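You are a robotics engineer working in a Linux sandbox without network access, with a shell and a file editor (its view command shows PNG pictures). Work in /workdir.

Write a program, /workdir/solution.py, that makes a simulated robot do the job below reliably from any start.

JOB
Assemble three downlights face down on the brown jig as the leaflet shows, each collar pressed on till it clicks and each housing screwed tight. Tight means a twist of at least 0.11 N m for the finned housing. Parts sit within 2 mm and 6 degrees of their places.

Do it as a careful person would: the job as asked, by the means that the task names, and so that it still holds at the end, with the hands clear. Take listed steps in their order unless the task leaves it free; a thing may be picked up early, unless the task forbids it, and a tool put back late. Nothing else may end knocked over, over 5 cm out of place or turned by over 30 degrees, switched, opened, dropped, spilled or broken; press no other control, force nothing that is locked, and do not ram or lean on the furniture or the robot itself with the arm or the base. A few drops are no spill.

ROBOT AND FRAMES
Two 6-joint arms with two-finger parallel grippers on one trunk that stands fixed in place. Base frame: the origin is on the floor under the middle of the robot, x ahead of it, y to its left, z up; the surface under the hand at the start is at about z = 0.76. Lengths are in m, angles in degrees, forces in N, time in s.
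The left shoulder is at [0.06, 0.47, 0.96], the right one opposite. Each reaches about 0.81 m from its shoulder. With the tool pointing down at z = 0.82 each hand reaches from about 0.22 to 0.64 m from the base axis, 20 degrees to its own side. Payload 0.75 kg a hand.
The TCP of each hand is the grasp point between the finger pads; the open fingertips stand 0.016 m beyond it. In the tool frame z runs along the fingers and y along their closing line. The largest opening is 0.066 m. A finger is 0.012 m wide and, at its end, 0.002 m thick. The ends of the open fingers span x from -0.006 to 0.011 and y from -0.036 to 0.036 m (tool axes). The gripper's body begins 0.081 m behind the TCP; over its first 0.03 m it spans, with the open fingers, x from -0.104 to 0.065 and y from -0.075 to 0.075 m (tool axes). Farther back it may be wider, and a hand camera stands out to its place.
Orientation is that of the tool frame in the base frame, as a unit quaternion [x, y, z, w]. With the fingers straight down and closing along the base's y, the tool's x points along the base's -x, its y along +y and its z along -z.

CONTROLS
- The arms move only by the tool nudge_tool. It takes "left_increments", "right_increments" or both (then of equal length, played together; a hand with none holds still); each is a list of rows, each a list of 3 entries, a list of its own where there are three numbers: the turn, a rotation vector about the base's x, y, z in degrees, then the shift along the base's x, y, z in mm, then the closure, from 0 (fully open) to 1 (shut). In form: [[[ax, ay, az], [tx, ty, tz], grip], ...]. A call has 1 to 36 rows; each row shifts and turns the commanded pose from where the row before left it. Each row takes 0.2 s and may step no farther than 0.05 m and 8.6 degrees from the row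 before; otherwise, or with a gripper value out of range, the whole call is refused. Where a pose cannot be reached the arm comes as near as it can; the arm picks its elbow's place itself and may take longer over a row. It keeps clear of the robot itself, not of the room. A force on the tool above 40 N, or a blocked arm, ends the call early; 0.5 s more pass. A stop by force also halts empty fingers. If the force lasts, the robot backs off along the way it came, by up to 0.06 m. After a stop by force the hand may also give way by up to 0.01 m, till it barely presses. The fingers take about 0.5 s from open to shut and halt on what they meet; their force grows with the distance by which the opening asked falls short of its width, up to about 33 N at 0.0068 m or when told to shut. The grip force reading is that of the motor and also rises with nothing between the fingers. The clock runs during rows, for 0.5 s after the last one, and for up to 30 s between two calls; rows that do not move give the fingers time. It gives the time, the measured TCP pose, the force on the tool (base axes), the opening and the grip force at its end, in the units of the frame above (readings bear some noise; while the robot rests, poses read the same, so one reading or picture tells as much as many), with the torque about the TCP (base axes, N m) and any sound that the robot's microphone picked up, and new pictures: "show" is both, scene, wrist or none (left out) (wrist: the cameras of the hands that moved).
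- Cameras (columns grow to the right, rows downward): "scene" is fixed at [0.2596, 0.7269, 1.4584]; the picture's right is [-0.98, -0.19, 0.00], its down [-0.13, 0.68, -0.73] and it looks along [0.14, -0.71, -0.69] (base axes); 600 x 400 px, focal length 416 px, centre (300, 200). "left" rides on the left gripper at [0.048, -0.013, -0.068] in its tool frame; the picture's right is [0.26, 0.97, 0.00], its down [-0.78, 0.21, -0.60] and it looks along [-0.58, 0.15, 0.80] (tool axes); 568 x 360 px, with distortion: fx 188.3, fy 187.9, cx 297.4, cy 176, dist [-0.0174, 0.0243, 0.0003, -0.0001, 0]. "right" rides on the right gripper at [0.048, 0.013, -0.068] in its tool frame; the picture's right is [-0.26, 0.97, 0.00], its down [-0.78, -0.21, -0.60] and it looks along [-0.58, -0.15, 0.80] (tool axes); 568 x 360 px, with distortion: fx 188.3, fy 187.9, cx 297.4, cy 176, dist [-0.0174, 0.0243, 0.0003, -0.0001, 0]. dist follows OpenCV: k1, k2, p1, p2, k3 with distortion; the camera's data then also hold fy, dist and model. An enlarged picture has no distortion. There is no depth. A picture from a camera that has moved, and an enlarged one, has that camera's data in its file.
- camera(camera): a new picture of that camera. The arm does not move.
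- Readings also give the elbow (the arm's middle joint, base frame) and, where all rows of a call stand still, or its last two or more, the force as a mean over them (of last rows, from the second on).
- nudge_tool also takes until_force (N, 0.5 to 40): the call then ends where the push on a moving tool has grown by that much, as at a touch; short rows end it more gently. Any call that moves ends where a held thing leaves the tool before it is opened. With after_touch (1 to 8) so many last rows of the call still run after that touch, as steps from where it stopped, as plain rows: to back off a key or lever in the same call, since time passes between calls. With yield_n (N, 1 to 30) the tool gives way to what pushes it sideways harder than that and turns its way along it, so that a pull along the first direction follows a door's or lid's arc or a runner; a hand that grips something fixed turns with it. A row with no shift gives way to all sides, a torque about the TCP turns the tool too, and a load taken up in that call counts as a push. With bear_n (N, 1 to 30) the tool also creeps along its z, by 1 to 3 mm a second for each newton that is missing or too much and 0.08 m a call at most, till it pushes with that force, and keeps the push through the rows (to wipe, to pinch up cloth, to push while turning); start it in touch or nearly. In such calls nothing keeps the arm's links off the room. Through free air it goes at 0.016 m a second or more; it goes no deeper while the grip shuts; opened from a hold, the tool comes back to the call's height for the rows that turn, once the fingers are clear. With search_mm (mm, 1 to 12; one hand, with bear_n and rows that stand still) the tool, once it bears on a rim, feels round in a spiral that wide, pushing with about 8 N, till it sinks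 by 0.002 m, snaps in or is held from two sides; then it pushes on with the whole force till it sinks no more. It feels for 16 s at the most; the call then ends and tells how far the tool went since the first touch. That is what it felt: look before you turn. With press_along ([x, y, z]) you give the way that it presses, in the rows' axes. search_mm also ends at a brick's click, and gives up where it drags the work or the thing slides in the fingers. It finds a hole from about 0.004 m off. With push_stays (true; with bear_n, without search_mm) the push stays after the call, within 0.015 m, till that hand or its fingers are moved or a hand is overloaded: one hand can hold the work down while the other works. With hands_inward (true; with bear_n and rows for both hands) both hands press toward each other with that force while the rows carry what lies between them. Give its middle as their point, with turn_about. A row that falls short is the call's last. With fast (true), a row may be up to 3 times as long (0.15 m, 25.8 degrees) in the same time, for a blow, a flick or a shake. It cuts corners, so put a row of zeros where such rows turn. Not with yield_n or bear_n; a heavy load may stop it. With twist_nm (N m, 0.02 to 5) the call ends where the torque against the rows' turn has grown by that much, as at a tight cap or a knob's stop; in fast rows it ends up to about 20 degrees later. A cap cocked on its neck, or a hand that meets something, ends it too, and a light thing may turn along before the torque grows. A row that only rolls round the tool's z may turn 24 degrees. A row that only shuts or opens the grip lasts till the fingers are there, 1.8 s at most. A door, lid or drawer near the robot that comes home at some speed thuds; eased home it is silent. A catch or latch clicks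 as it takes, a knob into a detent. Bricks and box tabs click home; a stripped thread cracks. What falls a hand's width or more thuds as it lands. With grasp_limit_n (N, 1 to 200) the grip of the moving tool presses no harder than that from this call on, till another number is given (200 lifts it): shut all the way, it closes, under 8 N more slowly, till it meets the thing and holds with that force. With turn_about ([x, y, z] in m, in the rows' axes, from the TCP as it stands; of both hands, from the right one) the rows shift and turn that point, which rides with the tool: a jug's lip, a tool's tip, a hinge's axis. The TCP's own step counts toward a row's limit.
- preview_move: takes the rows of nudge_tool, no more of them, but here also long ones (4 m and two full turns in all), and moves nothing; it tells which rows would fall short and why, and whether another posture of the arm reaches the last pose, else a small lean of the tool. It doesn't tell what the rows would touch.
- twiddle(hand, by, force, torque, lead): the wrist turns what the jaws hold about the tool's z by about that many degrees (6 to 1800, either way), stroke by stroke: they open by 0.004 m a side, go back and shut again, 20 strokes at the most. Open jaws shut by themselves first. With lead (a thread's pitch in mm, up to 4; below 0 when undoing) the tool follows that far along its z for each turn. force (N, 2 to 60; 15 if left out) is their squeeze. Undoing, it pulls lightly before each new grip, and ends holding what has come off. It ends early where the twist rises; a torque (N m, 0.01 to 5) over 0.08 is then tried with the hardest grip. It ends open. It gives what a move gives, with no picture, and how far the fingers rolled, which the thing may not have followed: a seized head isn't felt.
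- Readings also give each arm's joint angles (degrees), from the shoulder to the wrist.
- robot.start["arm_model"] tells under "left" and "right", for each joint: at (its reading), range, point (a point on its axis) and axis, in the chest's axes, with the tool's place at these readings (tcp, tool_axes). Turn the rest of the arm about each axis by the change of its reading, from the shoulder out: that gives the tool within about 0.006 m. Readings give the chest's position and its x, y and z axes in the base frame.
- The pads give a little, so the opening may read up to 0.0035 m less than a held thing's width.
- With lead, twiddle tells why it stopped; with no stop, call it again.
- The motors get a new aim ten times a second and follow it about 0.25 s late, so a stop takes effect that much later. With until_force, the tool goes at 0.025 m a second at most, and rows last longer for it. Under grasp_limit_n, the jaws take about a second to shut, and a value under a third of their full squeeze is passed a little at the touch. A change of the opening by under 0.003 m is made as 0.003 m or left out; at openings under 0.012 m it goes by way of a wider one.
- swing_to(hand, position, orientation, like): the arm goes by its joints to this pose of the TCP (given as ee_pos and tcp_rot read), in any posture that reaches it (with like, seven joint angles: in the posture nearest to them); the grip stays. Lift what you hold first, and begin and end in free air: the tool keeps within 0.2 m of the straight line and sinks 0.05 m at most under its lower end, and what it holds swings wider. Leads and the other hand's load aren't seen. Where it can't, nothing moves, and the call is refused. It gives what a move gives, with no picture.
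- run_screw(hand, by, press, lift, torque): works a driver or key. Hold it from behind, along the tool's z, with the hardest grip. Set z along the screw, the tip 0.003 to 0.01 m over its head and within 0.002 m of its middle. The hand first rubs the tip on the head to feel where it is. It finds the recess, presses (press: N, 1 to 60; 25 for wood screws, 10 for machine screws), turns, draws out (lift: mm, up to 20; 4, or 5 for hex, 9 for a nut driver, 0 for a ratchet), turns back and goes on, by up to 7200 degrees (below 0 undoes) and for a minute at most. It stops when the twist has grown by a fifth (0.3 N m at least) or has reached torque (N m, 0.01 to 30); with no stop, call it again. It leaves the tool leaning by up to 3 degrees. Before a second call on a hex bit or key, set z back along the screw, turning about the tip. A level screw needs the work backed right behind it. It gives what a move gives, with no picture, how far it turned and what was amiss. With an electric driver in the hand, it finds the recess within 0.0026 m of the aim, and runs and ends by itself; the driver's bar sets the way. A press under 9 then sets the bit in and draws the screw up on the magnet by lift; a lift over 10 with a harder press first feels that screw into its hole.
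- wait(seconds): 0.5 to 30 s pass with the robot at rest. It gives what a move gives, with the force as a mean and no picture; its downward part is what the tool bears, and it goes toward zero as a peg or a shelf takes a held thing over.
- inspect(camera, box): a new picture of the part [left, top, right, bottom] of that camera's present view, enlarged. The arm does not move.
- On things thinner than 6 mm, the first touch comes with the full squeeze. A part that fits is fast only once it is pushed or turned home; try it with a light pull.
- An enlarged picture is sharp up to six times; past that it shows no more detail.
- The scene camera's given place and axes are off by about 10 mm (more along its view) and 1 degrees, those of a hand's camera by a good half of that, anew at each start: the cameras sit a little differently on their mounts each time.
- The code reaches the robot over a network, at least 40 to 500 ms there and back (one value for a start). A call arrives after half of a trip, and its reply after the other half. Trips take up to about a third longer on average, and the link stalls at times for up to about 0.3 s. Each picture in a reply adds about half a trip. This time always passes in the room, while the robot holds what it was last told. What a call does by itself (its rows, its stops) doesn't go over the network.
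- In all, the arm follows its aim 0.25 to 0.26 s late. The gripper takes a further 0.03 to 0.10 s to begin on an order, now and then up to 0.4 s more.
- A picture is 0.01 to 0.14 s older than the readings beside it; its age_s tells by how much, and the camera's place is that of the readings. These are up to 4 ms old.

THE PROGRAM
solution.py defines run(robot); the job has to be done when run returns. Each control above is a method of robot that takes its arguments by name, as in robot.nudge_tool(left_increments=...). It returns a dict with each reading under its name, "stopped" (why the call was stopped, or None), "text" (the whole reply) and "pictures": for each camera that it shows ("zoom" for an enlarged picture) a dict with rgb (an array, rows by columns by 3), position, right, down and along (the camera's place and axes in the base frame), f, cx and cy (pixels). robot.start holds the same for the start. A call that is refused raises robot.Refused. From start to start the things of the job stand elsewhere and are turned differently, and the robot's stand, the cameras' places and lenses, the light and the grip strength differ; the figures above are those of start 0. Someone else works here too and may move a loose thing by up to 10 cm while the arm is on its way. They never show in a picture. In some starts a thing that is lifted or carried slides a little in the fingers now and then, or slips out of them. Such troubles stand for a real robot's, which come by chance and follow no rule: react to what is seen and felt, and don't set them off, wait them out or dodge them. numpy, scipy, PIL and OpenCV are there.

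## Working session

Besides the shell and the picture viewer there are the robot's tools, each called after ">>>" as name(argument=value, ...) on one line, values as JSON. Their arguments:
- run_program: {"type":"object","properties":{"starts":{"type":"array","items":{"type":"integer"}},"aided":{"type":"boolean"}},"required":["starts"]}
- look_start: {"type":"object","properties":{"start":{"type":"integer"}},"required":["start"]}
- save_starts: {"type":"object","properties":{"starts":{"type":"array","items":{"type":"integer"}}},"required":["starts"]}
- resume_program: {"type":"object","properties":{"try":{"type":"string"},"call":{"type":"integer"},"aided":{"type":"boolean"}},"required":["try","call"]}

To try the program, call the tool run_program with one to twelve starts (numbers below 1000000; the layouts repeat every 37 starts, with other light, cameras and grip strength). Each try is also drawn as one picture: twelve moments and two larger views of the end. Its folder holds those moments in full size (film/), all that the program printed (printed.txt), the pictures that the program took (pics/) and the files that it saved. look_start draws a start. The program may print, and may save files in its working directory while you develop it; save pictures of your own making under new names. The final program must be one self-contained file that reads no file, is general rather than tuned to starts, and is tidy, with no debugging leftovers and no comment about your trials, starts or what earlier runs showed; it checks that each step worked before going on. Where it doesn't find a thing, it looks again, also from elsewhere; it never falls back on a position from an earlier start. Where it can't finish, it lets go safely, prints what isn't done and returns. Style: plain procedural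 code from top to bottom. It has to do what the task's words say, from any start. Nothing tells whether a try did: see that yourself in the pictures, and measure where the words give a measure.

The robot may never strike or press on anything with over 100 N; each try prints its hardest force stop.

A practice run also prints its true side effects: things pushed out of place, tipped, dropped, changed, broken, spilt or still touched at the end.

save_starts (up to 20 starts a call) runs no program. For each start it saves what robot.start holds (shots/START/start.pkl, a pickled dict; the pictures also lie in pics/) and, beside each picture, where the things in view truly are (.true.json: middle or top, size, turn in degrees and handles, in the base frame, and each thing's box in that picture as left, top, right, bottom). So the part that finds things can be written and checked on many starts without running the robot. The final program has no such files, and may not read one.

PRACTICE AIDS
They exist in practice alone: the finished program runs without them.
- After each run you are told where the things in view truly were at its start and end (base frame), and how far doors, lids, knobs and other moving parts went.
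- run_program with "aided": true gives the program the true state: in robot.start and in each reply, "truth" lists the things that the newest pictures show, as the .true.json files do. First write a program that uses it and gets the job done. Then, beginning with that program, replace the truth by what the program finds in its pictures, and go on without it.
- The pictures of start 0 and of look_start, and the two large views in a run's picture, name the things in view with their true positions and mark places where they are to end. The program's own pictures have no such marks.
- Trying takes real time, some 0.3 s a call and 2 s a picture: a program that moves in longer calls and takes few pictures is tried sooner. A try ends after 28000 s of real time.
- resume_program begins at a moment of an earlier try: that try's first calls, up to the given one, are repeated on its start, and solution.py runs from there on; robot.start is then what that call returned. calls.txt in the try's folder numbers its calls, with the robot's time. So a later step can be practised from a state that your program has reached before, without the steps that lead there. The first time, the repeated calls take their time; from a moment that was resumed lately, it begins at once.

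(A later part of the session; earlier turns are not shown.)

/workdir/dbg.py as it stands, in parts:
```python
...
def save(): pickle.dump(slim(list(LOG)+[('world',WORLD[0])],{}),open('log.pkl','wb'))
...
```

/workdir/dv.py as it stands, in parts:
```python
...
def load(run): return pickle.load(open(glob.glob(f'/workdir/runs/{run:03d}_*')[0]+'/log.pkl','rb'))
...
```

>>> run_program(starts=[1095,1096,1097,1098,1099,1100,1101,1102])

```text
start 1095: the program ran to its end; ended at 1353 s after 690 calls; force stops 0; side effects: none; picture: runs/080_start1095/film.png
truly, at the start (base frame, m): trim ring middle [0.304, 0.282, 0.766], turned -103.0 degrees; small bowl middle [0.448, 0.485, 0.773], turned 99.0 degrees; led module middle [0.562, -0.123, 0.765], turned -156.0 degrees; trim ring middle [0.404, 0.253, 0.766], turned -91.0 degrees; small bowl middle [0.485, 0.374, 0.773], turned -25.0 degrees; led module middle [0.331, -0.096, 0.765], turned -116.0 degrees; trim ring middle [0.318, 0.054, 0.766], turned 151.0 degrees; small bowl middle [0.577, 0.236, 0.773], turned 175.0 degrees; led module middle [0.647, -0.205, 0.765], turned -167.0 degrees; small collar middle [0.383, -0.259, 0.771], turned -89.0 degrees; finned housing middle [0.29, -0.35, 0.791], turned -43.0 degrees; small collar middle [0.72, -0.233, 0.771], turned -22.0 degrees; finned housing middle [0.415, -0.353, 0.791], turned -81.0 degrees; small collar middle [0.5, -0.304, 0.771], turned -107.0 degrees; finned housing middle [0.536, -0.374, 0.791], turned -91.0 degrees; downlight leaflet middle [0.748, 0.09, 0.893], turned -92.0 degrees
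truly, at the end (base frame, m): trim ring middle [0.47, -0.026, 0.778], turned -90.0 degrees; small bowl middle [0.47, -0.14, 0.788], turned -4.0 degrees; trim ring middle [0.47, 0.09, 0.778], turned -90.0 degrees; small bowl middle [0.47, 0.09, 0.788], turned -55.0 degrees; trim ring middle [0.47, -0.14, 0.778], turned 91.0 degrees; small bowl middle [0.47, -0.025, 0.788], turned 146.0 degrees; finned housing middle [0.47, 0.09, 0.806], turned -153.0 degrees; small collar middle [0.47, 0.09, 0.805], turned 76.0 degrees; finned housing middle [0.47, -0.14, 0.806], turned 119.0 degrees; finned housing middle [0.47, -0.026, 0.806], turned 129.0 degrees; wide downlight housing middle [0.659, 0.572, 0.777], turned -90.0 degrees
All three downlights are assembled.

start 1096: the program ran to its end; ended at 1501 s after 747 calls; force stops 0; side effects: none; picture: runs/080_start1096/film.png
truly, at the start (base frame, m): trim ring middle [0.336, 0.193, 0.766], turned 116.0 degrees; small bowl middle [0.334, 0.33, 0.773], turned 23.0 degrees; led module middle [0.38, 0.053, 0.765], turned -127.0 degrees; trim ring middle [0.442, 0.204, 0.766], turned -88.0 degrees; small bowl middle [0.38, 0.422, 0.773], turned 3.0 degrees; led module middle [0.681, -0.253, 0.765], turned -22.0 degrees; trim ring middle [0.553, 0.214, 0.766], turned 46.0 degrees; small bowl middle [0.709, 0.34, 0.773], turned 123.0 degrees; spot lens middle [0.428, 0.118, 0.765], turned -116.0 degrees; led module middle [0.403, -0.172, 0.765], turned -140.0 degrees; small collar middle [0.313, -0.241, 0.771], turned 166.0 degrees; finned housing middle [0.367, -0.477, 0.791], turned 49.0 degrees; small collar middle [0.622, -0.238, 0.771], turned -112.0 degrees; finned housing middle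 [0.511, -0.454, 0.791], turned -63.0 degrees; small collar middle [0.603, -0.159, 0.771], turned 115.0 degrees; finned housing middle [0.584, -0.327, 0.791], turned 16.0 degrees
truly, at the end (base frame, m): trim ring middle [0.52, -0.19, 0.778], turned 89.0 degrees; small bowl middle [0.52, -0.19, 0.788], turned -42.0 degrees; led module middle [0.521, -0.074, 0.817], turned -151.0 degrees; trim ring middle [0.52, 0.039, 0.778], turned -89.0 degrees; small bowl middle [0.52, 0.04, 0.788], turned 33.0 degrees; trim ring middle [0.52, -0.075, 0.778], turned -90.0 degrees; small bowl middle [0.52, -0.075, 0.788], turned 20.0 degrees; led module middle [0.52, -0.19, 0.817], turned -155.0 degrees; small collar middle [0.52, -0.19, 0.805], turned 152.0 degrees; finned housing middle [0.52, 0.039, 0.806], turned -51.0 degrees; finned housing middle [0.52, -0.075, 0.806], turned 157.0 degrees; finned housing middle [0.52, -0.19, 0.806], turned -139.0 degrees; wide downlight housing middle [0.709, 0.522, 0.777], turned -90.0 degrees
The ring is missing and is looked for.
All three downlights are assembled.

start 1097: the program ran to its end; ended at 1205 s after 661 calls; force stops 0; side effects: none; picture: runs/080_start1097/film.png
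truly, at the start (base frame, m): trim ring middle [0.285, 0.156, 0.766], turned -100.0 degrees; small bowl middle [0.345, -0.004, 0.773], turned 76.0 degrees; spot lens middle [0.238, -0.08, 0.765], turned 80.0 degrees; led module middle [0.342, -0.275, 0.765], turned 28.0 degrees; trim ring middle [0.398, 0.132, 0.766], turned -31.0 degrees; small bowl middle [0.417, 0.301, 0.773], turned 78.0 degrees; spot lens middle [0.308, -0.069, 0.765], turned 47.0 degrees; led module middle [0.375, -0.482, 0.765], turned -101.0 degrees; trim ring middle [0.528, 0.09, 0.766], turned 97.0 degrees; small bowl middle [0.256, 0.055, 0.773], turned 150.0 degrees; led module middle [0.325, -0.179, 0.765], turned 60.0 degrees; small collar middle [0.65, -0.286, 0.771], turned 40.0 degrees; finned housing middle [0.282, -0.525, 0.791], turned 28.0 degrees; small collar middle [0.761, -0.226, 0.771], turned 67.0 degrees; finned housing middle [0.364, -0.365, 0.791], turned 36.0 degrees; small collar middle [0.583, -0.255, 0.771], turned -14.0 degrees
truly, at the end (base frame, m): trim ring middle [0.469, -0.24, 0.778], turned -90.0 degrees; small bowl middle [0.47, -0.24, 0.788], turned 44.0 degrees; led module middle [0.471, -0.24, 0.817], turned 25.0 degrees; trim ring middle [0.47, -0.125, 0.778], turned -89.0 degrees; small bowl middle [0.47, -0.01, 0.788], turned 108.0 degrees; spot lens middle [0.47, -0.126, 0.804], turned 27.0 degrees; trim ring middle [0.47, -0.01, 0.778], turned 90.0 degrees; small bowl middle [0.47, -0.125, 0.788], turned 121.0 degrees; led module middle [0.47, -0.125, 0.817], turned 49.0 degrees; finned housing middle [0.469, -0.24, 0.806], turned -103.0 degrees; finned housing middle [0.47, -0.01, 0.806], turned -55.0 degrees; finned housing middle [0.47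, -0.125, 0.806], turned 7.0 degrees; wide downlight housing middle [0.659, 0.472, 0.777], turned -90.0 degrees
All three downlights are assembled.

start 1098: the program ran to its end; ended at 1371 s after 638 calls; force stops 0; side effects: none; picture: runs/080_start1098/film.png
truly, at the start (base frame, m): trim ring middle [0.552, 0.305, 0.766], turned 88.0 degrees; small bowl middle [0.393, 0.278, 0.773], turned -179.0 degrees; spot lens middle [0.244, -0.198, 0.765], turned 154.0 degrees; led module middle [0.388, -0.26, 0.765], turned -44.0 degrees; trim ring middle [0.394, 0.109, 0.766], turned 157.0 degrees; small bowl middle [0.319, -0.133, 0.773], turned -169.0 degrees; spot lens middle [0.376, -0.059, 0.765], turned 32.0 degrees; led module middle [0.266, -0.293, 0.765], turned -173.0 degrees; trim ring middle [0.511, 0.161, 0.766], turned -90.0 degrees; small bowl middle [0.401, 0.362, 0.773], turned 79.0 degrees; led module middle [0.645, -0.535, 0.765], turned 70.0 degrees; small collar middle [0.304, -0.215, 0.771], turned -60.0 degrees; finned housing middle [0.293, -0.424, 0.791], turned 87.0 degrees; small collar middle [0.531, -0.445, 0.771], turned 29.0 degrees; finned housing middle [0.442, -0.45, 0.791], turned -55.0 degrees; small collar middle [0.637, -0.344, 0.771], turned -161.0 degrees
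truly, at the end (base frame, m): trim ring middle [0.47, -0.01, 0.778], turned 90.0 degrees; small bowl middle [0.47, -0.01, 0.788], turned 118.0 degrees; led module middle [0.47, -0.24, 0.817], turned -17.0 degrees; trim ring middle [0.47, -0.125, 0.778], turned 89.0 degrees; small bowl middle [0.47, -0.24, 0.788], turned 169.0 degrees; spot lens middle [0.47, -0.24, 0.804], turned 9.0 degrees; trim ring middle [0.47, -0.24, 0.778], turned -90.0 degrees; small bowl middle [0.47, -0.125, 0.788], turned 7.0 degrees; led module middle [0.471, -0.009, 0.817], turned 120.0 degrees; small collar middle [0.47, -0.24, 0.805], turned -80.0 degrees; finned housing middle [0.47, -0.24, 0.806], turned -82.0 degrees; small collar middle [0.47, -0.125, 0.805], turned 56.0 degrees; finned housing middle [0.47, -0.01, 0.806], turned 134.0 degrees; small collar middle [0.47, -0.01, 0.805], turned -134.0 degrees; finned housing middle [0.47, -0.125, 0.806], turned -92.0 degrees; wide downlight housing middle [0.659, 0.472, 0.777], turned -90.0 degrees
All three downlights are assembled.

start 1099: the program ran to its end; ended at 1494 s after 657 calls; force stops 0; side effects: none; picture: runs/080_start1099/film.png
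truly, at the start (base frame, m): trim ring middle [0.357, 0.244, 0.766], turned -10.0 degrees; small bowl middle [0.267, 0.084, 0.773], turned 168.0 degrees; led module middle [0.347, -0.037, 0.765], turned -157.0 degrees; trim ring middle [0.404, 0.106, 0.766], turned 108.0 degrees; small bowl middle [0.456, 0.394, 0.773], turned 4.0 degrees; led module middle [0.358, -0.133, 0.765], turned -163.0 degrees; trim ring middle [0.521, 0.265, 0.766], turned -158.0 degrees; small bowl middle [0.364, 0.339, 0.773], turned -9.0 degrees; led module middle [0.596, -0.232, 0.765], turned 159.0 degrees; small collar middle [0.283, -0.054, 0.771], turned -72.0 degrees; finned housing middle [0.358, -0.261, 0.791], turned 86.0 degrees; small collar middle [0.401, -0.406, 0.771], turned 162.0 degrees; finned housing middle [0.402, -0.506, 0.791], turned 136.0 degrees; small collar middle [0.666, -0.262, 0.771], turned -126.0 degrees; downlight leaflet middle [0.727, 0.023, 0.893], turned -94.0 degrees
truly, at the end (base frame, m): trim ring middle [0.47, -0.124, 0.778], turned -91.0 degrees; small bowl middle [0.47, -0.125, 0.788], turned 134.0 degrees; led module middle [0.47, -0.24, 0.817], turned 171.0 degrees; trim ring middle [0.47, -0.01, 0.778], turned 89.0 degrees; led module middle [0.47, -0.124, 0.817], turned -179.0 degrees; trim ring middle [0.47, -0.241, 0.778], turned 91.0 degrees; small bowl middle [0.47, -0.01, 0.788], turned -98.0 degrees; small collar middle [0.47, -0.24, 0.805], turned -105.0 degrees; finned housing middle [0.47, -0.01, 0.806], turned -54.0 degrees; finned housing middle [0.47, -0.241, 0.806], turned -4.0 degrees; finned housing middle [0.47, -0.124, 0.806], turned 89.0 degrees; wide downlight housing middle [0.659, 0.472, 0.777], turned -90.0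 degrees
All three downlights are assembled.

start 1100: the program ran to its end; ended at 1692 s after 779 calls; force stops 0; side effects: none; picture: runs/080_start1100/film.png
truly, at the start (base frame, m): trim ring middle [0.289, 0.208, 0.766], turned 59.0 degrees; small bowl middle [0.274, 0.488, 0.773], turned -38.0 degrees; spot lens middle [0.302, 0.088, 0.765], turned -118.0 degrees; led module middle [0.368, -0.067, 0.765], turned 9.0 degrees; trim ring middle [0.41, 0.25, 0.766], turned -94.0 degrees; small bowl middle [0.4, 0.388, 0.773], turned 17.0 degrees; spot lens middle [0.385, 0.151, 0.765], turned -13.0 degrees; led module middle [0.356, -0.22, 0.765], turned 153.0 degrees; trim ring middle [0.511, 0.261, 0.766], turned -2.0 degrees; small bowl middle [0.526, 0.44, 0.773], turned -111.0 degrees; led module middle [0.27, -0.337, 0.765], turned -177.0 degrees; small collar middle [0.348, -0.149, 0.771], turned -164.0 degrees; finned housing middle [0.375, -0.374, 0.791], turned 107.0 degrees; small collar middle [0.559, -0.147, 0.771], turned -3.0 degrees; finned housing middle [0.551, -0.256, 0.791], turned 102.0 degrees; small collar middle [0.623, -0.388, 0.771], turned 80.0 degrees
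truly, at the end (base frame, m): trim ring middle [0.47, -0.026, 0.778], turned 90.0 degrees; small bowl middle [0.47, -0.025, 0.788], turned -155.0 degrees; spot lens middle [0.47, 0.09, 0.804], turned -98.0 degrees; led module middle [0.47, -0.026, 0.817], turned 10.0 degrees; trim ring middle [0.47, 0.09, 0.778], turned -89.0 degrees; small bowl middle [0.47, 0.09, 0.788], turned -14.0 degrees; led module middle [0.47, -0.14, 0.817], turned 150.0 degrees; trim ring middle [0.47, -0.14, 0.778], turned -89.0 degrees; small collar middle [0.47, -0.14, 0.805], turned -176.0 degrees; finned housing middle [0.47, 0.09, 0.806], turned -11.0 degrees; finned housing middle [0.47, -0.14, 0.806], turned -59.0 degrees; finned housing middle [0.47, -0.026, 0.806], turned 8.0 degrees; wide downlight housing middle [0.659, 0.572, 0.777], turned -90.0 degrees
The housing has slipped out of the fingers.
The housing has slipped out of the fingers.
The fallen housing is looked for.
All three downlights are assembled.

start 1101: the program ran to its end; ended at 1582 s after 722 calls; force stops 0; side effects: none; picture: runs/080_start1101/film.png
truly, at the start (base frame, m): trim ring middle [0.326, 0.275, 0.766], turned -122.0 degrees; small bowl middle [0.252, 0.397, 0.773], turned -98.0 degrees; spot lens middle [0.279, -0.103, 0.765], turned -84.0 degrees; led module middle [0.286, -0.039, 0.765], turned 111.0 degrees; trim ring middle [0.364, 0.135, 0.766], turned -118.0 degrees; small bowl middle [0.422, 0.417, 0.773], turned 159.0 degrees; led module middle [0.281, -0.308, 0.765], turned 40.0 degrees; trim ring middle [0.508, 0.181, 0.766], turned -3.0 degrees; small bowl middle [0.639, 0.395, 0.773], turned 171.0 degrees; spot lens middle [0.248, -0.165,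 0.765], turned 171.0 degrees; led module middle [0.448, -0.297, 0.765], turned -162.0 degrees; small collar middle [0.315, -0.218, 0.771], turned 139.0 degrees; finned housing middle [0.647, -0.364, 0.791], turned -179.0 degrees; small collar middle [0.354, -0.099, 0.771], turned -25.0 degrees; finned housing middle [0.353, -0.379, 0.791], turned 16.0 degrees; small collar middle [0.641, -0.263, 0.771], turned 26.0 degrees
truly, at the end (base frame, m): trim ring middle [0.47, -0.076, 0.778], turned -89.0 degrees; small bowl middle [0.47, -0.19, 0.788], turned -158.0 degrees; spot lens middle [0.469, -0.19, 0.804], turned -103.0 degrees; led module middle [0.47, -0.19, 0.817], turned 89.0 degrees; trim ring middle [0.471, 0.04, 0.778], turned -90.0 degrees; small bowl middle [0.47, 0.04, 0.788], turned 119.0 degrees; trim ring middle [0.47, -0.191, 0.778], turned -90.0 degrees; small bowl middle [0.47, -0.075, 0.788], turned 90.0 degrees; led module middle [0.47, -0.075, 0.817], turned -151.0 degrees; small collar middle [0.47, -0.075, 0.805], turned 129.0 degrees; finned housing middle [0.47, -0.191, 0.806], turned 30.0 degrees; small collar middle [0.47, -0.19, 0.805], turned -38.0 degrees; finned housing middle [0.471, 0.04, 0.806], turned -115.0 degrees; finned housing middle [0.47, -0.076, 0.806], turned 119.0 degrees; wide downlight housing middle [0.659, 0.522, 0.777], turned -90.0 degrees
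All three downlights are assembled.

start 1102: the program ran to its end; ended at 1264 s after 682 calls; force stops 0; side effects: none; picture: runs/080_start1102/film.png
truly, at the start (base frame, m): trim ring middle [0.333, 0.143, 0.766], turned -3.0 degrees; small bowl middle [0.335, 0.228, 0.773], turned 179.0 degrees; led module middle [0.353, -0.183, 0.765], turned 161.0 degrees; trim ring middle [0.545, 0.09, 0.766], turned 60.0 degrees; small bowl middle [0.362, 0.367, 0.773], turned 169.0 degrees; led module middle [0.63, -0.222, 0.765], turned -8.0 degrees; trim ring middle [0.424, 0.27, 0.766], turned 70.0 degrees; small bowl middle [0.581, 0.265, 0.773], turned 49.0 degrees; spot lens middle [0.377, -0.064, 0.765], turned 31.0 degrees; led module middle [0.337, -0.289, 0.765], turned 133.0 degrees; small collar middle [0.402, -0.276, 0.771], turned 151.0 degrees; finned housing middle [0.377, -0.443, 0.791], turned 129.0 degrees; small collar middle [0.445, -0.354, 0.771], turned -173.0 degrees; finned housing middle [0.565, -0.367, 0.791], turned 0.0 degrees; small collar middle [0.634, -0.457, 0.771], turned -47.0 degrees; finned housing middle [0.656, -0.358, 0.791], turned -120.0 degrees
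truly, at the end (base frame, m): trim ring middle [0.52, -0.239, 0.778], turned -89.0 degrees; small bowl middle [0.52, -0.125, 0.788], turned 137.0 degrees; led module middle [0.52, -0.124, 0.817], turned 159.0 degrees; trim ring middle [0.52, -0.01, 0.778], turned 90.0 degrees; small bowl middle [0.52, -0.24, 0.788], turned 91.0 degrees; trim ring middle [0.52, -0.124, 0.778], turned 90.0 degrees; small bowl middle [0.52, -0.01, 0.788], turned 49.0 degrees; spot lens middle [0.52, -0.24, 0.804], turned 0.0 degrees; led module middle [0.52, -0.24, 0.817], turned 122.0 degrees; small collar middle [0.52, -0.24, 0.805], turned 142.0 degrees; finned housing middle [0.52, -0.239, 0.806], turned -30.0 degrees; small collar middle [0.52, -0.01, 0.805], turned -84.0 degrees; finned housing middle [0.52, -0.124, 0.806], turned -150.0 degrees; small collar middle [0.52, -0.125, 0.805], turned -7.0 degrees; finned housing middle [0.52, -0.01, 0.806], turned 100.0 degrees; wide downlight housing middle [0.709, 0.472, 0.777], turned -90.0 degrees
All three downlights are assembled.
```

```bash
cd /workdir && cat > z7.py <<'EOF'
import glob,json,sys,numpy as np
from PIL import Image,ImageDraw
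run,n=sys.argv[1],int(sys.argv[2])
fs=sorted(glob.glob(f'runs/{run}/pics/*_zoom.png'),key=lambda f:int(f.split('/')[-1].split('_')[0]))[-n:]
W,H=160,101;C=8
im=Image.new('RGB',(W*C,H*((len(fs)+C-1)//C)))
for i,f in enumerate(fs):
    j=json.load(open(f[:-3]+'json'))
    p=Image.open(f).resize((W,H),Image.LANCZOS); d=ImageDraw.Draw(p); d.text((2,2),f.split('/')[-1][:3]+' %.2f %.2f'%tuple(j['position'][:2]),fill='yellow'); im.paste(p,(i%C*W,i//C*H))
im.save(sys.argv[3])
EOF
python3 z7.py 080_start1100 56 v/m1.png; python3 z7.py 078_start1086 40 v/m2.png;  python3 z7.py 078_start1087 40 v/m3.png
```

```text
(no output)
```

View /workdir/v/m1.png

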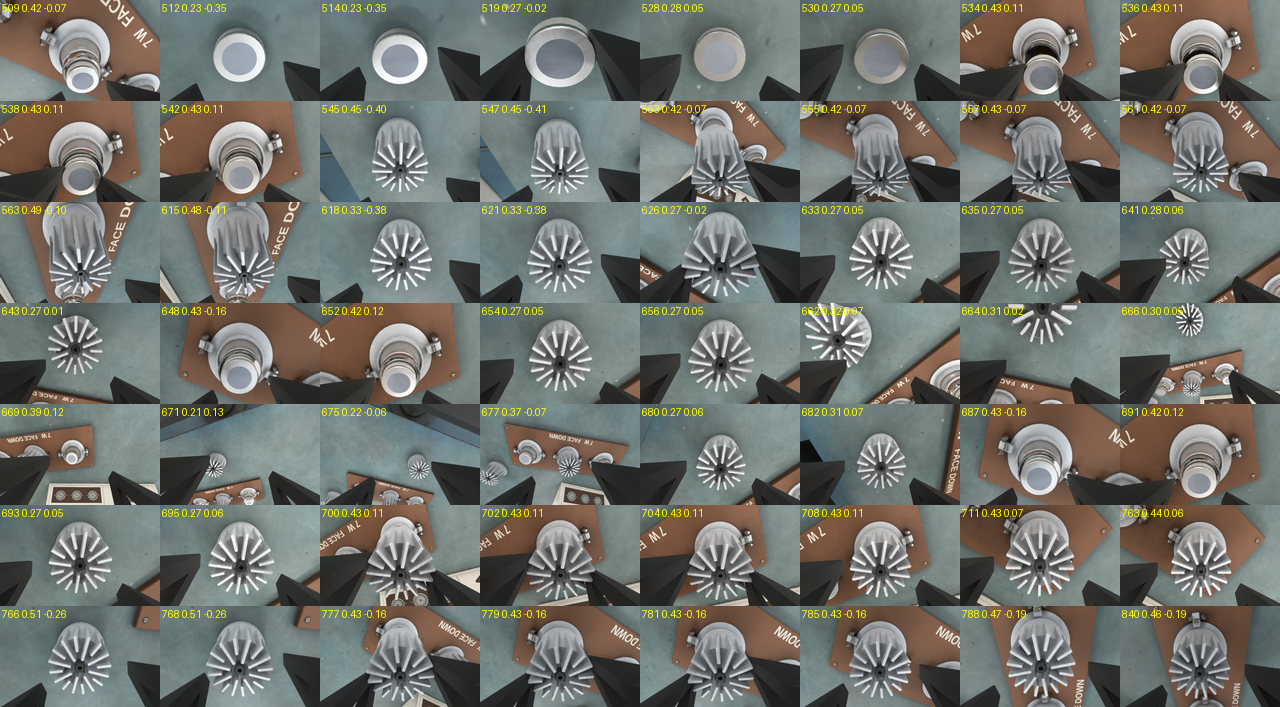

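View /workdir/v/m2.png

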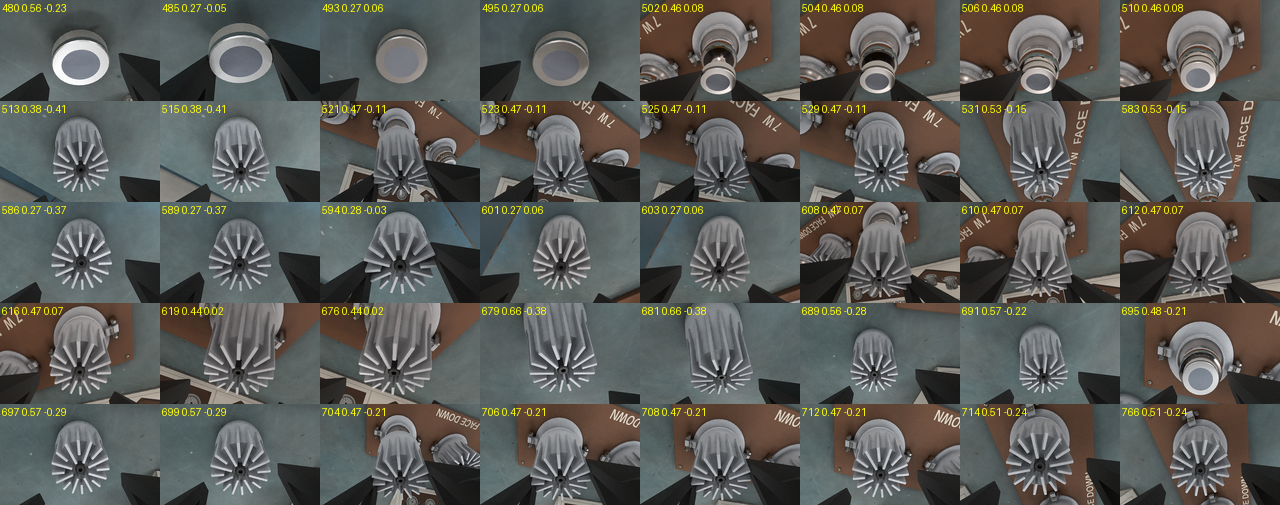

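View /workdir/v/m3.png

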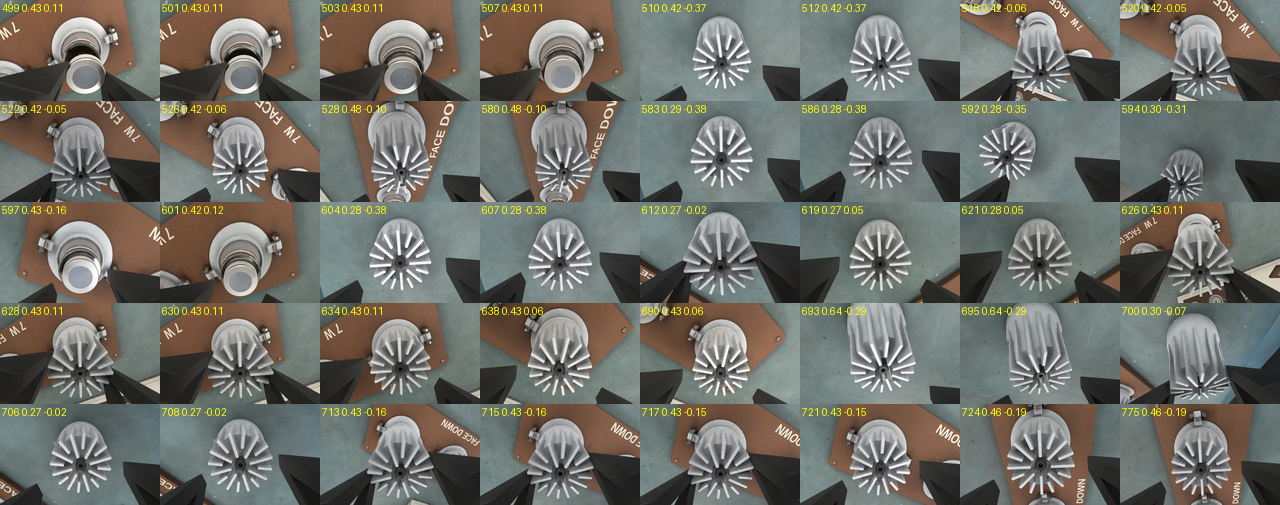

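```bash
cd /workdir && ls runs/080_start1100/pics | grep -c png; ls runs/080_start1100/pics | grep png | awk -F_ '$1>=626 && $1<=666' | tr '\n' ' '; echo; awk '$1>=566 && $1<=606' runs/080_start1100/calls.txt | tr '\n' ';'; echo; for n in 635 656 695 621; do cat runs/080_start1100/pics/${n}_zoom.json; echo; done; python3 - <<'EOF'
from PIL import Image
ims=[('080_start1100',635),('080_start1100',656),('078_start1087',586),('078_start1086',681),('080_start1100',695),('078_start1087',607)]
im=Image.new('RGB',(426*3,270*2))
for i,(r,n) in enumerate(ims): im.paste(Image.open(f'/workdir/runs/{r}/pics/{n}_zoom.png').resize((426,270)),(i%3*426,i//3*270))
im.save('/workdir/v/m.png')
EOF
```

```text
208
626_zoom.png 633_zoom.png 635_zoom.png 641_zoom.png 643_zoom.png 648_zoom.png 652_zoom.png 654_zoom.png 656_zoom.png 662_zoom.png 664_zoom.png 666_zoom.png 
566 1137.8 s inspect;567 1140.6 s nudge_tool;568 1141.8 s nudge_tool;569 1146.5 s nudge_tool;570 1148.1 s nudge_tool;571 1148.3 s inspect;572 1151.5 s nudge_tool;573 1152.5 s swing_to;574 1153.7 s nudge_tool;575 1155.6 s nudge_tool;576 1160.7 s nudge_tool;577 1165.2 s nudge_tool;578 1165.5 s inspect;579 1167.9 s nudge_tool;580 1168.1 s inspect;581 1170.9 s nudge_tool;582 1172.0 s nudge_tool;583 1174.3 s nudge_tool;584 1175.2 s swing_to;585 1177.5 s nudge_tool;586 1177.8 s inspect;587 1181.7 s nudge_tool;588 1182.0 s inspect;589 1200.5 s nudge_tool;590 1204.3 s nudge_tool;591 1205.8 s nudge_tool;592 1206.1 s inspect;593 1210.5 s nudge_tool;594 1214.5 s nudge_tool;595 1216.0 s nudge_tool;596 1216.3 s inspect;597 1219.9 s nudge_tool;598 1220.1 s inspect;599 1222.7 s nudge_tool;600 1222.9 s inspect;601 1225.7 s nudge_tool;602 1226.8 s nudge_tool;603 1229.4 s nudge_tool;604 1230.3 s swing_to;605 1232.7 s nudge_tool;606 1232.9 s inspect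;
{"position": [0.2717, 0.0518, 0.9105], "right": [0.7071, 0.707, 0.012], "down": [0.5714, -0.5815, 0.5791], "along": [0.4164, -0.4026, -0.8151], "f": 398.6, "cx": 280.5, "cy": 297.8, "age_s": 0.083}
{"position": [0.2705, 0.0493, 0.9123], "right": [0.7099, 0.7041, 0.0143], "down": [0.5716, -0.588, 0.5723], "along": [0.4114, -0.3981, -0.82], "f": 394.2, "cx": 281.6, "cy": 302.7, "age_s": 0.106}
{"position": [0.2714, 0.0557, 0.9108], "right": [0.7112, 0.7029, 0.0139], "down": [0.5731, -0.5911, 0.5675], "along": [0.4072, -0.3956, -0.8232], "f": 393.9, "cx": 281.6, "cy": 296.3, "age_s": 0.086}
{"position": [0.3295, -0.3778, 0.9142], "right": [-0.0207, 0.9994, 0.0294], "down": [0.8184, 0.0002, 0.5746], "along": [0.5742, 0.0359, -0.8179], "f": 415.6, "cx": 273.8, "cy": 286.3, "age_s": 0.079}
```

View /workdir/v/m.png

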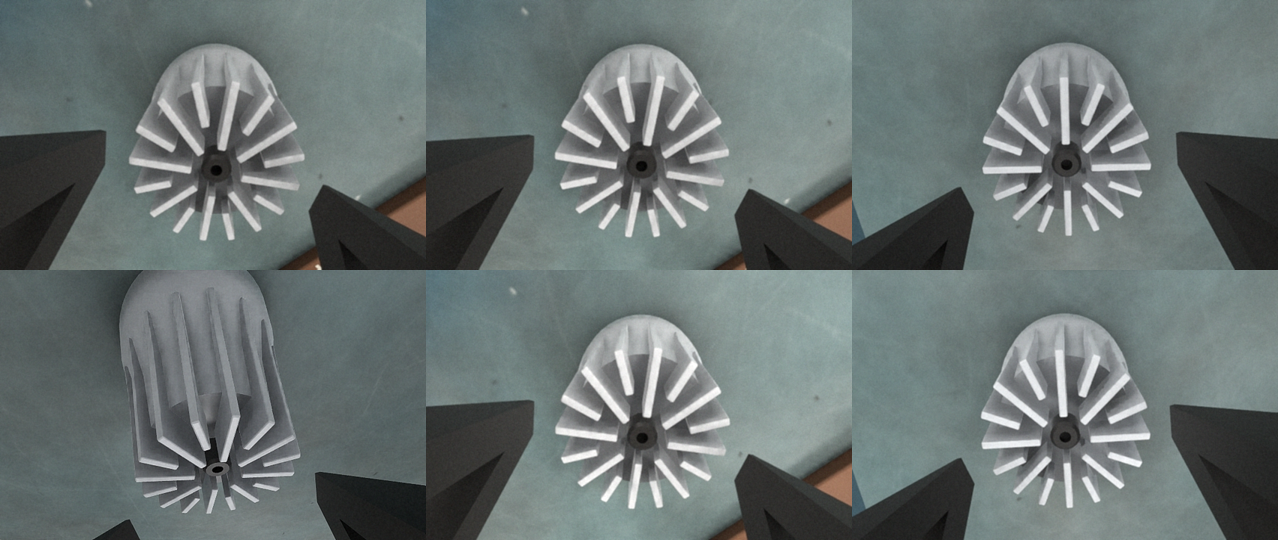

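>>> run_program(starts=[50003,50004,50005,50006,50007,50008,50009,50010])

```text
start 50003: the program ran to its end; ended at 1325 s after 688 calls; force stops 0; side effects: none; picture: runs/081_start50003/film.png
truly, at the start (base frame, m): trim ring middle [0.287, 0.285, 0.766], turned -2.0 degrees; small bowl middle [0.277, 0.446, 0.773], turned -34.0 degrees; led module middle [0.356, 0.001, 0.765], turned -42.0 degrees; trim ring middle [0.408, 0.257, 0.766], turned -103.0 degrees; small bowl middle [0.417, 0.363, 0.773], turned -85.0 degrees; led module middle [0.311, -0.447, 0.765], turned 128.0 degrees; trim ring middle [0.545, 0.23, 0.766], turned 89.0 degrees; small bowl middle [0.429, 0.435, 0.773], turned 77.0 degrees; spot lens middle [0.266, 0.152, 0.765], turned -67.0 degrees; led module middle [0.402, -0.354, 0.765], turned 43.0 degrees; small collar middle [0.303, -0.32, 0.771], turned 126.0 degrees; finned housing middle [0.291, -0.208, 0.791], turned -145.0 degrees; small collar middle [0.367, -0.289, 0.771], turned -174.0 degrees; finned housing middle [0.586, -0.266, 0.791], turned -126.0 degrees; small collar middle [0.506, -0.259, 0.771], turned -4.0 degrees; finned housing middle [0.702, -0.298, 0.791], turned 42.0 degrees
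truly, at the end (base frame, m): trim ring middle [0.47, -0.14, 0.778], turned -90.0 degrees; small bowl middle [0.47, -0.025, 0.788], turned -2.0 degrees; led module middle [0.47, 0.09, 0.817], turned -21.0 degrees; trim ring middle [0.47, 0.09, 0.778], turned -91.0 degrees; small bowl middle [0.47, 0.09, 0.788], turned -103.0 degrees; trim ring middle [0.47, -0.024, 0.778], turned 91.0 degrees; small bowl middle [0.47, -0.14, 0.788], turned -16.0 degrees; led module middle [0.47, -0.141, 0.817], turned 59.0 degrees; small collar middle [0.47, 0.09, 0.805], turned -172.0 degrees; finned housing middle [0.47, 0.09, 0.806], turned 65.0 degrees; small collar middle [0.47, -0.14, 0.805], turned -166.0 degrees; finned housing middle [0.47, -0.024, 0.806], turned 85.0 degrees; finned housing middle [0.47, -0.14, 0.806], turned -149.0 degrees; wide downlight housing middle [0.659, 0.572, 0.777], turned -90.0 degrees
The ring is missing and is looked for.
All three downlights are assembled.

start 50004: the program ran to its end; ended at 1363 s after 696 calls; force stops 0; side effects: none; picture: runs/081_start50004/film.png
truly, at the start (base frame, m): trim ring middle [0.294, 0.285, 0.766], turned -90.0 degrees; small bowl middle [0.296, 0.471, 0.773], turned -84.0 degrees; spot lens middle [0.301, 0.014, 0.765], turned -56.0 degrees; led module middle [0.573, -0.215, 0.765], turned -122.0 degrees; trim ring middle [0.414, 0.263, 0.766], turned -74.0 degrees; small bowl middle [0.295, 0.381, 0.773], turned 43.0 degrees; led module middle [0.239, 0.092, 0.765], turned 72.0 degrees; trim ring middle [0.537, 0.246, 0.766], turned -85.0 degrees; small bowl middle [0.442, 0.417, 0.773], turned 30.0 degrees; spot lens middle [0.336, 0.166, 0.765], turned 141.0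 degrees; led module middle [0.374, -0.212, 0.765], turned 158.0 degrees; small collar middle [0.252, -0.174, 0.771], turned 17.0 degrees; finned housing middle [0.302, -0.387, 0.791], turned 96.0 degrees; small collar middle [0.477, -0.354, 0.771], turned 43.0 degrees; finned housing middle [0.394, -0.309, 0.791], turned -80.0 degrees; small collar middle [0.522, -0.272, 0.771], turned 173.0 degrees
truly, at the end (base frame, m): trim ring middle [0.47, -0.025, 0.778], turned -90.0 degrees; small bowl middle [0.47, -0.025, 0.788], turned 157.0 degrees; trim ring middle [0.47, 0.091, 0.778], turned -90.0 degrees; small bowl middle [0.47, -0.14, 0.788], turned -9.0 degrees; led module middle [0.471, 0.09, 0.817], turned 70.0 degrees; trim ring middle [0.47, -0.14, 0.778], turned -91.0 degrees; led module middle [0.47, -0.14, 0.817], turned 156.0 degrees; small collar middle [0.47, 0.09, 0.805], turned 12.0 degrees; finned housing middle [0.47, 0.091, 0.806], turned -24.0 degrees; small collar middle [0.47, -0.025, 0.805], turned 72.0 degrees; finned housing middle [0.47, -0.14, 0.806], turned 109.0 degrees; small collar middle [0.47, -0.14, 0.805], turned -168.0 degrees; finned housing middle [0.47, -0.025, 0.806], turned -149.0 degrees; wide downlight housing middle [0.659, 0.572, 0.777], turned -90.0 degrees
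The collar is missing and is looked for.
All three downlights are assembled.

start 50005: the program ran to its end; ended at 1389 s after 712 calls; force stops 0; side effects: none; picture: runs/081_start50005/film.png
truly, at the start (base frame, m): trim ring middle [0.419, 0.065, 0.766], turned 120.0 degrees; small bowl middle [0.31, 0.242, 0.773], turned 137.0 degrees; led module middle [0.33, -0.083, 0.765], turned -137.0 degrees; trim ring middle [0.421, 0.235, 0.766], turned 124.0 degrees; small bowl middle [0.656, 0.318, 0.773], turned 18.0 degrees; spot lens middle [0.315, 0.032, 0.765], turned -95.0 degrees; led module middle [0.429, -0.152, 0.765], turned 12.0 degrees; trim ring middle [0.559, 0.197, 0.766], turned -110.0 degrees; small bowl middle [0.426, 0.38, 0.773], turned 113.0 degrees; small collar middle [0.325, -0.281, 0.771], turned 81.0 degrees; finned housing middle [0.326, -0.179, 0.791], turned -119.0 degrees; small collar middle [0.515, -0.338, 0.771], turned 141.0 degrees; finned housing middle [0.63, -0.301, 0.791], turned 84.0 degrees; small collar middle [0.64, -0.199, 0.771], turned 167.0 degrees; finned housing middle [0.713, -0.367, 0.791], turned 169.0 degrees
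truly, at the end (base frame, m): trim ring middle [0.52, 0.04, 0.778], turned 90.0 degrees; small bowl middle [0.52, -0.075, 0.788], turned 110.0 degrees; led module middle [0.521, 0.039, 0.817], turned -117.0 degrees; trim ring middle [0.52, -0.191, 0.778], turned 90.0 degrees; small bowl middle [0.52, 0.04, 0.788], turned -5.0 degrees; led module middle [0.52, -0.075, 0.817], turned 31.0 degrees; trim ring middle [0.52, -0.075, 0.778], turned -89.0 degrees; small bowl middle [0.52, -0.191, 0.788], turned 39.0 degrees; small collar middle [0.52, -0.191, 0.805], turned 70.0 degrees; finned housing middle [0.52, 0.04, 0.806], turned 91.0 degrees; small collar middle [0.52, -0.075, 0.805], turned 174.0 degrees; finned housing middle [0.52, -0.075, 0.806], turned -66.0 degrees; finned housing middle [0.52, -0.191, 0.806], turned -11.0 degrees; wide downlight housing middle [0.709, 0.522, 0.777], turned -90.0 degrees
All three downlights are assembled.

start 50006: the program ran to its end; ended at 1348 s after 646 calls; force stops 0; side effects: none; picture: runs/081_start50006/film.png
truly, at the start (base frame, m): trim ring middle [0.278, 0.247, 0.766], turned -99.0 degrees; small bowl middle [0.475, 0.512, 0.773], turned 135.0 degrees; spot lens middle [0.34, -0.066, 0.765], turned 50.0 degrees; led module middle [0.27, -0.211, 0.765], turned 96.0 degrees; trim ring middle [0.397, 0.347, 0.766], turned -91.0 degrees; small bowl middle [0.484, 0.402, 0.773], turned -50.0 degrees; spot lens middle [0.341, 0.161, 0.765], turned -123.0 degrees; led module middle [0.56, 0.059, 0.765], turned -111.0 degrees; trim ring middle [0.525, 0.258, 0.766], turned -132.0 degrees; small bowl middle [0.292, 0.387, 0.773], turned -31.0 degrees; spot lens middle [0.332, -0.002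, 0.765], turned 47.0 degrees; led module middle [0.572, -0.115, 0.765], turned -178.0 degrees; small collar middle [0.265, -0.054, 0.771], turned -102.0 degrees; finned housing middle [0.483, -0.362, 0.791], turned -12.0 degrees; small collar middle [0.352, -0.298, 0.771], turned -161.0 degrees; finned housing middle [0.56, -0.246, 0.791], turned -86.0 degrees
truly, at the end (base frame, m): trim ring middle [0.47, 0.14, 0.778], turned -90.0 degrees; small bowl middle [0.47, 0.025, 0.788], turned 75.0 degrees; spot lens middle [0.47, -0.09, 0.804], turned 38.0 degrees; trim ring middle [0.469, 0.025, 0.778], turned -90.0 degrees; small bowl middle [0.47, 0.14, 0.788], turned -81.0 degrees; spot lens middle [0.47, 0.025, 0.804], turned -123.0 degrees; led module middle [0.47, 0.14, 0.817], turned -112.0 degrees; trim ring middle [0.47, -0.09, 0.778], turned 91.0 degrees; small bowl middle [0.47, -0.09, 0.788], turned -112.0 degrees; spot lens middle [0.47, 0.14, 0.804], turned 65.0 degrees; led module middle [0.47, 0.025, 0.817], turned -167.0 degrees; finned housing middle [0.47, 0.14, 0.806], turned -122.0 degrees; finned housing middle [0.469, 0.025, 0.806], turned 124.0 degrees; small collar middle [0.47, 0.025, 0.805], turned -54.0 degrees; finned housing middle [0.47, -0.09, 0.806], turned 89.0 degrees; wide downlight housing middle [0.659, 0.622, 0.777], turned -90.0 degrees
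All three downlights are assembled.

start 50007: the program ran to its end; ended at 1695 s after 751 calls; force stops 0; side effects: none; picture: runs/081_start50007/film.png
truly, at the start (base frame, m): trim ring middle [0.424, 0.3, 0.766], turned -109.0 degrees; small bowl middle [0.512, 0.399, 0.773], turned 74.0 degrees; spot lens middle [0.32, 0.377, 0.765], turned 16.0 degrees; led module middle [0.609, -0.109, 0.765], turned 130.0 degrees; trim ring middle [0.537, 0.252, 0.766], turned -84.0 degrees; small bowl middle [0.41, 0.404, 0.773], turned -10.0 degrees; spot lens middle [0.419, 0.148, 0.765], turned -75.0 degrees; trim ring middle [0.407, 0.06, 0.766], turned 178.0 degrees; small bowl middle [0.605, 0.15, 0.773], turned 151.0 degrees; spot lens middle [0.297, -0.142, 0.765], turned 87.0 degrees; led module middle [0.541, -0.331, 0.765], turned -119.0 degrees; small collar middle [0.395, -0.06, 0.771], turned 166.0 degrees; finned housing middle [0.329, -0.416, 0.791], turned 3.0 degrees; small collar middle [0.597, -0.263, 0.771], turned -3.0 degrees; finned housing middle [0.467, -0.401, 0.791], turned 16.0 degrees; small collar middle [0.405, -0.145, 0.771], turned -133.0 degrees
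truly, at the end (base frame, m): trim ring middle [0.52, -0.025, 0.778], turned -89.0 degrees; small bowl middle [0.52, 0.09, 0.788], turned 42.0 degrees; spot lens middle [0.52, -0.025, 0.804], turned -33.0 degrees; trim ring middle [0.52, 0.089, 0.778], turned -90.0 degrees; small bowl middle [0.52, -0.14, 0.788], turned -80.0 degrees; trim ring middle [0.52, -0.14, 0.778], turned 91.0 degrees; small bowl middle [0.52, -0.025, 0.788], turned 121.0 degrees; led module middle [0.52, 0.089, 0.817], turned -67.0 degrees; small collar middle [0.52, -0.14, 0.805], turned 138.0 degrees; finned housing middle [0.52, -0.14, 0.806], turned -166.0 degrees; finned housing middle [0.52, 0.089, 0.806], turned -95.0 degrees; small collar middle [0.52, 0.09, 0.805], turned -83.0 degrees; finned housing middle [0.52, -0.025, 0.806], turned -36.0 degrees
All three downlights are assembled.

start 50008: the program ran to its end; ended at 1315 s after 708 calls; force stops 0; side effects: none; picture: runs/081_start50008/film.png
truly, at the start (base frame, m): trim ring middle [0.573, 0.176, 0.766], turned -17.0 degrees; small bowl middle [0.386, 0.413, 0.773], turned 32.0 degrees; led module middle [0.298, -0.458, 0.765], turned 27.0 degrees; trim ring middle [0.377, 0.147, 0.766], turned -96.0 degrees; small bowl middle [0.638, 0.356, 0.773], turned -24.0 degrees; spot lens middle [0.288, 0.154, 0.765], turned 37.0 degrees; led module middle [0.34, -0.048, 0.765], turned 0.0 degrees; trim ring middle [0.511, 0.305, 0.766], turned -172.0 degrees; small bowl middle [0.467, 0.389, 0.773], turned 10.0 degrees; spot lens middle [0.38, -0.104, 0.765], turned 122.0 degrees; led module middle [0.425, -0.275, 0.765], turned 50.0 degrees; small collar middle [0.297, -0.335, 0.771],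 turned -111.0 degrees; finned housing middle [0.35, -0.227, 0.791], turned 24.0 degrees; small collar middle [0.448, -0.339, 0.771], turned 24.0 degrees; finned housing middle [0.426, -0.425, 0.791], turned -145.0 degrees; small collar middle [0.528, -0.319, 0.771], turned 10.0 degrees
truly, at the end (base frame, m): trim ring middle [0.52, -0.075, 0.778], turned -90.0 degrees; small bowl middle [0.52, -0.075, 0.788], turned -27.0 degrees; trim ring middle [0.52, 0.04, 0.778], turned -90.0 degrees; small bowl middle [0.52, 0.04, 0.788], turned -56.0 degrees; spot lens middle [0.52, 0.039, 0.804], turned 5.0 degrees; led module middle [0.52, -0.075, 0.817], turned -11.0 degrees; trim ring middle [0.52, -0.189, 0.778], turned 91.0 degrees; spot lens middle [0.52, -0.19, 0.804], turned 100.0 degrees; led module middle [0.521, -0.19, 0.817], turned 48.0 degrees; finned housing middle [0.52, 0.04, 0.806], turned -115.0 degrees; small collar middle [0.52, -0.19, 0.805], turned 33.0 degrees; finned housing middle [0.52, -0.189, 0.806], turned 57.0 degrees; small collar middle [0.52, -0.075, 0.805], turned 29.0 degrees; finned housing middle [0.52, -0.075, 0.806], turned -19.0 degrees
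All three downlights are assembled.

start 50009: the program ran to its end; ended at 1342 s after 710 calls; force stops 0; side effects: none; picture: runs/081_start50009/film.png
truly, at the start (base frame, m): trim ring middle [0.304, 0.281, 0.766], turned -103.0 degrees; small bowl middle [0.448, 0.485, 0.773], turned 99.0 degrees; spot lens middle [0.281, -0.234, 0.765], turned 144.0 degrees; led module middle [0.562, -0.123, 0.765], turned -156.0 degrees; trim ring middle [0.404, 0.253, 0.766], turned -91.0 degrees; small bowl middle [0.485, 0.374, 0.773], turned -25.0 degrees; led module middle [0.331, -0.096, 0.765], turned -116.0 degrees; trim ring middle [0.318, 0.054, 0.766], turned 151.0 degrees; small bowl middle [0.577, 0.235, 0.773], turned 175.0 degrees; led module middle [0.647, -0.205, 0.765], turned -167.0 degrees; small collar middle [0.383, -0.259, 0.771], turned -89.0 degrees; finned housing middle [0.29, -0.35, 0.791], turned -43.0 degrees; small collar middle [0.72, -0.233, 0.771], turned -22.0 degrees; finned housing middle [0.415, -0.353, 0.791], turned -81.0 degrees; small collar middle [0.5, -0.304, 0.771], turned -107.0 degrees; finned housing middle [0.536, -0.374, 0.791], turned -91.0 degrees
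truly, at the end (base frame, m): trim ring middle [0.47, -0.026, 0.778], turned -89.0 degrees; small bowl middle [0.47, -0.14, 0.788], turned 0.0 degrees; led module middle [0.47, -0.025, 0.817], turned -136.0 degrees; trim ring middle [0.47, 0.09, 0.778], turned -90.0 degrees; small bowl middle [0.47, 0.09, 0.788], turned -53.0 degrees; led module middle [0.471, -0.14, 0.817], turned -136.0 degrees; trim ring middle [0.47, -0.14, 0.778], turned 90.0 degrees; small bowl middle [0.47, -0.025, 0.788], turned 145.0 degrees; small collar middle [0.47, -0.14, 0.805], turned -89.0 degrees; finned housing middle [0.47, 0.09, 0.806], turned -153.0 degrees; finned housing middle [0.47, -0.14, 0.806], turned 120.0 degrees; small collar middle [0.47, -0.025, 0.805], turned -36.0 degrees; finned housing middle [0.47, -0.026, 0.806], turned 130.0 degrees; wide downlight housing middle [0.659, 0.572, 0.777], turned -90.0 degrees
The ring is missing and is looked for.
All three downlights are assembled.

start 50010: the program ran to its end; ended at 1442 s after 768 calls; force stops 0; side effects: none; picture: runs/081_start50010/film.png
truly, at the start (base frame, m): trim ring middle [0.336, 0.193, 0.766], turned 116.0 degrees; small bowl middle [0.334, 0.33, 0.773], turned 23.0 degrees; led module middle [0.38, 0.053, 0.765], turned -127.0 degrees; trim ring middle [0.442, 0.204, 0.766], turned -88.0 degrees; small bowl middle [0.38, 0.422, 0.773], turned 3.0 degrees; led module middle [0.681, -0.253, 0.765], turned -22.0 degrees; trim ring middle [0.553, 0.214, 0.766], turned 46.0 degrees; small bowl middle [0.709, 0.34, 0.773], turned 123.0 degrees; spot lens middle [0.428, 0.118, 0.765], turned -116.0 degrees; led module middle [0.403, -0.172, 0.765], turned -140.0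 degrees; small collar middle [0.313, -0.241, 0.771], turned 166.0 degrees; finned housing middle [0.367, -0.477, 0.791], turned 49.0 degrees; small collar middle [0.622, -0.238, 0.771], turned -112.0 degrees; finned housing middle [0.511, -0.454, 0.791], turned -63.0 degrees; small collar middle [0.603, -0.159, 0.771], turned 115.0 degrees; finned housing middle [0.584, -0.327, 0.791], turned 16.0 degrees
truly, at the end (base frame, m): trim ring middle [0.52, -0.189, 0.778], turned 91.0 degrees; small bowl middle [0.52, -0.19, 0.788], turned -35.0 degrees; led module middle [0.52, -0.074, 0.817], turned -152.0 degrees; trim ring middle [0.52, 0.04, 0.778], turned -89.0 degrees; small bowl middle [0.52, 0.04, 0.788], turned 34.0 degrees; trim ring middle [0.52, -0.075, 0.778], turned 89.0 degrees; small bowl middle [0.52, -0.075, 0.788], turned 47.0 degrees; led module middle [0.52, -0.19, 0.817], turned -148.0 degrees; small collar middle [0.52, -0.19, 0.805], turned 174.0 degrees; finned housing middle [0.52, 0.04, 0.806], turned -45.0 degrees; finned housing middle [0.52, -0.075, 0.806], turned 155.0 degrees; finned housing middle [0.52, -0.189, 0.806], turned -143.0 degrees; wide downlight housing middle [0.709, 0.522, 0.777], turned -90.0 degrees
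The ring is missing and is looked for.
All three downlights are assembled.
```

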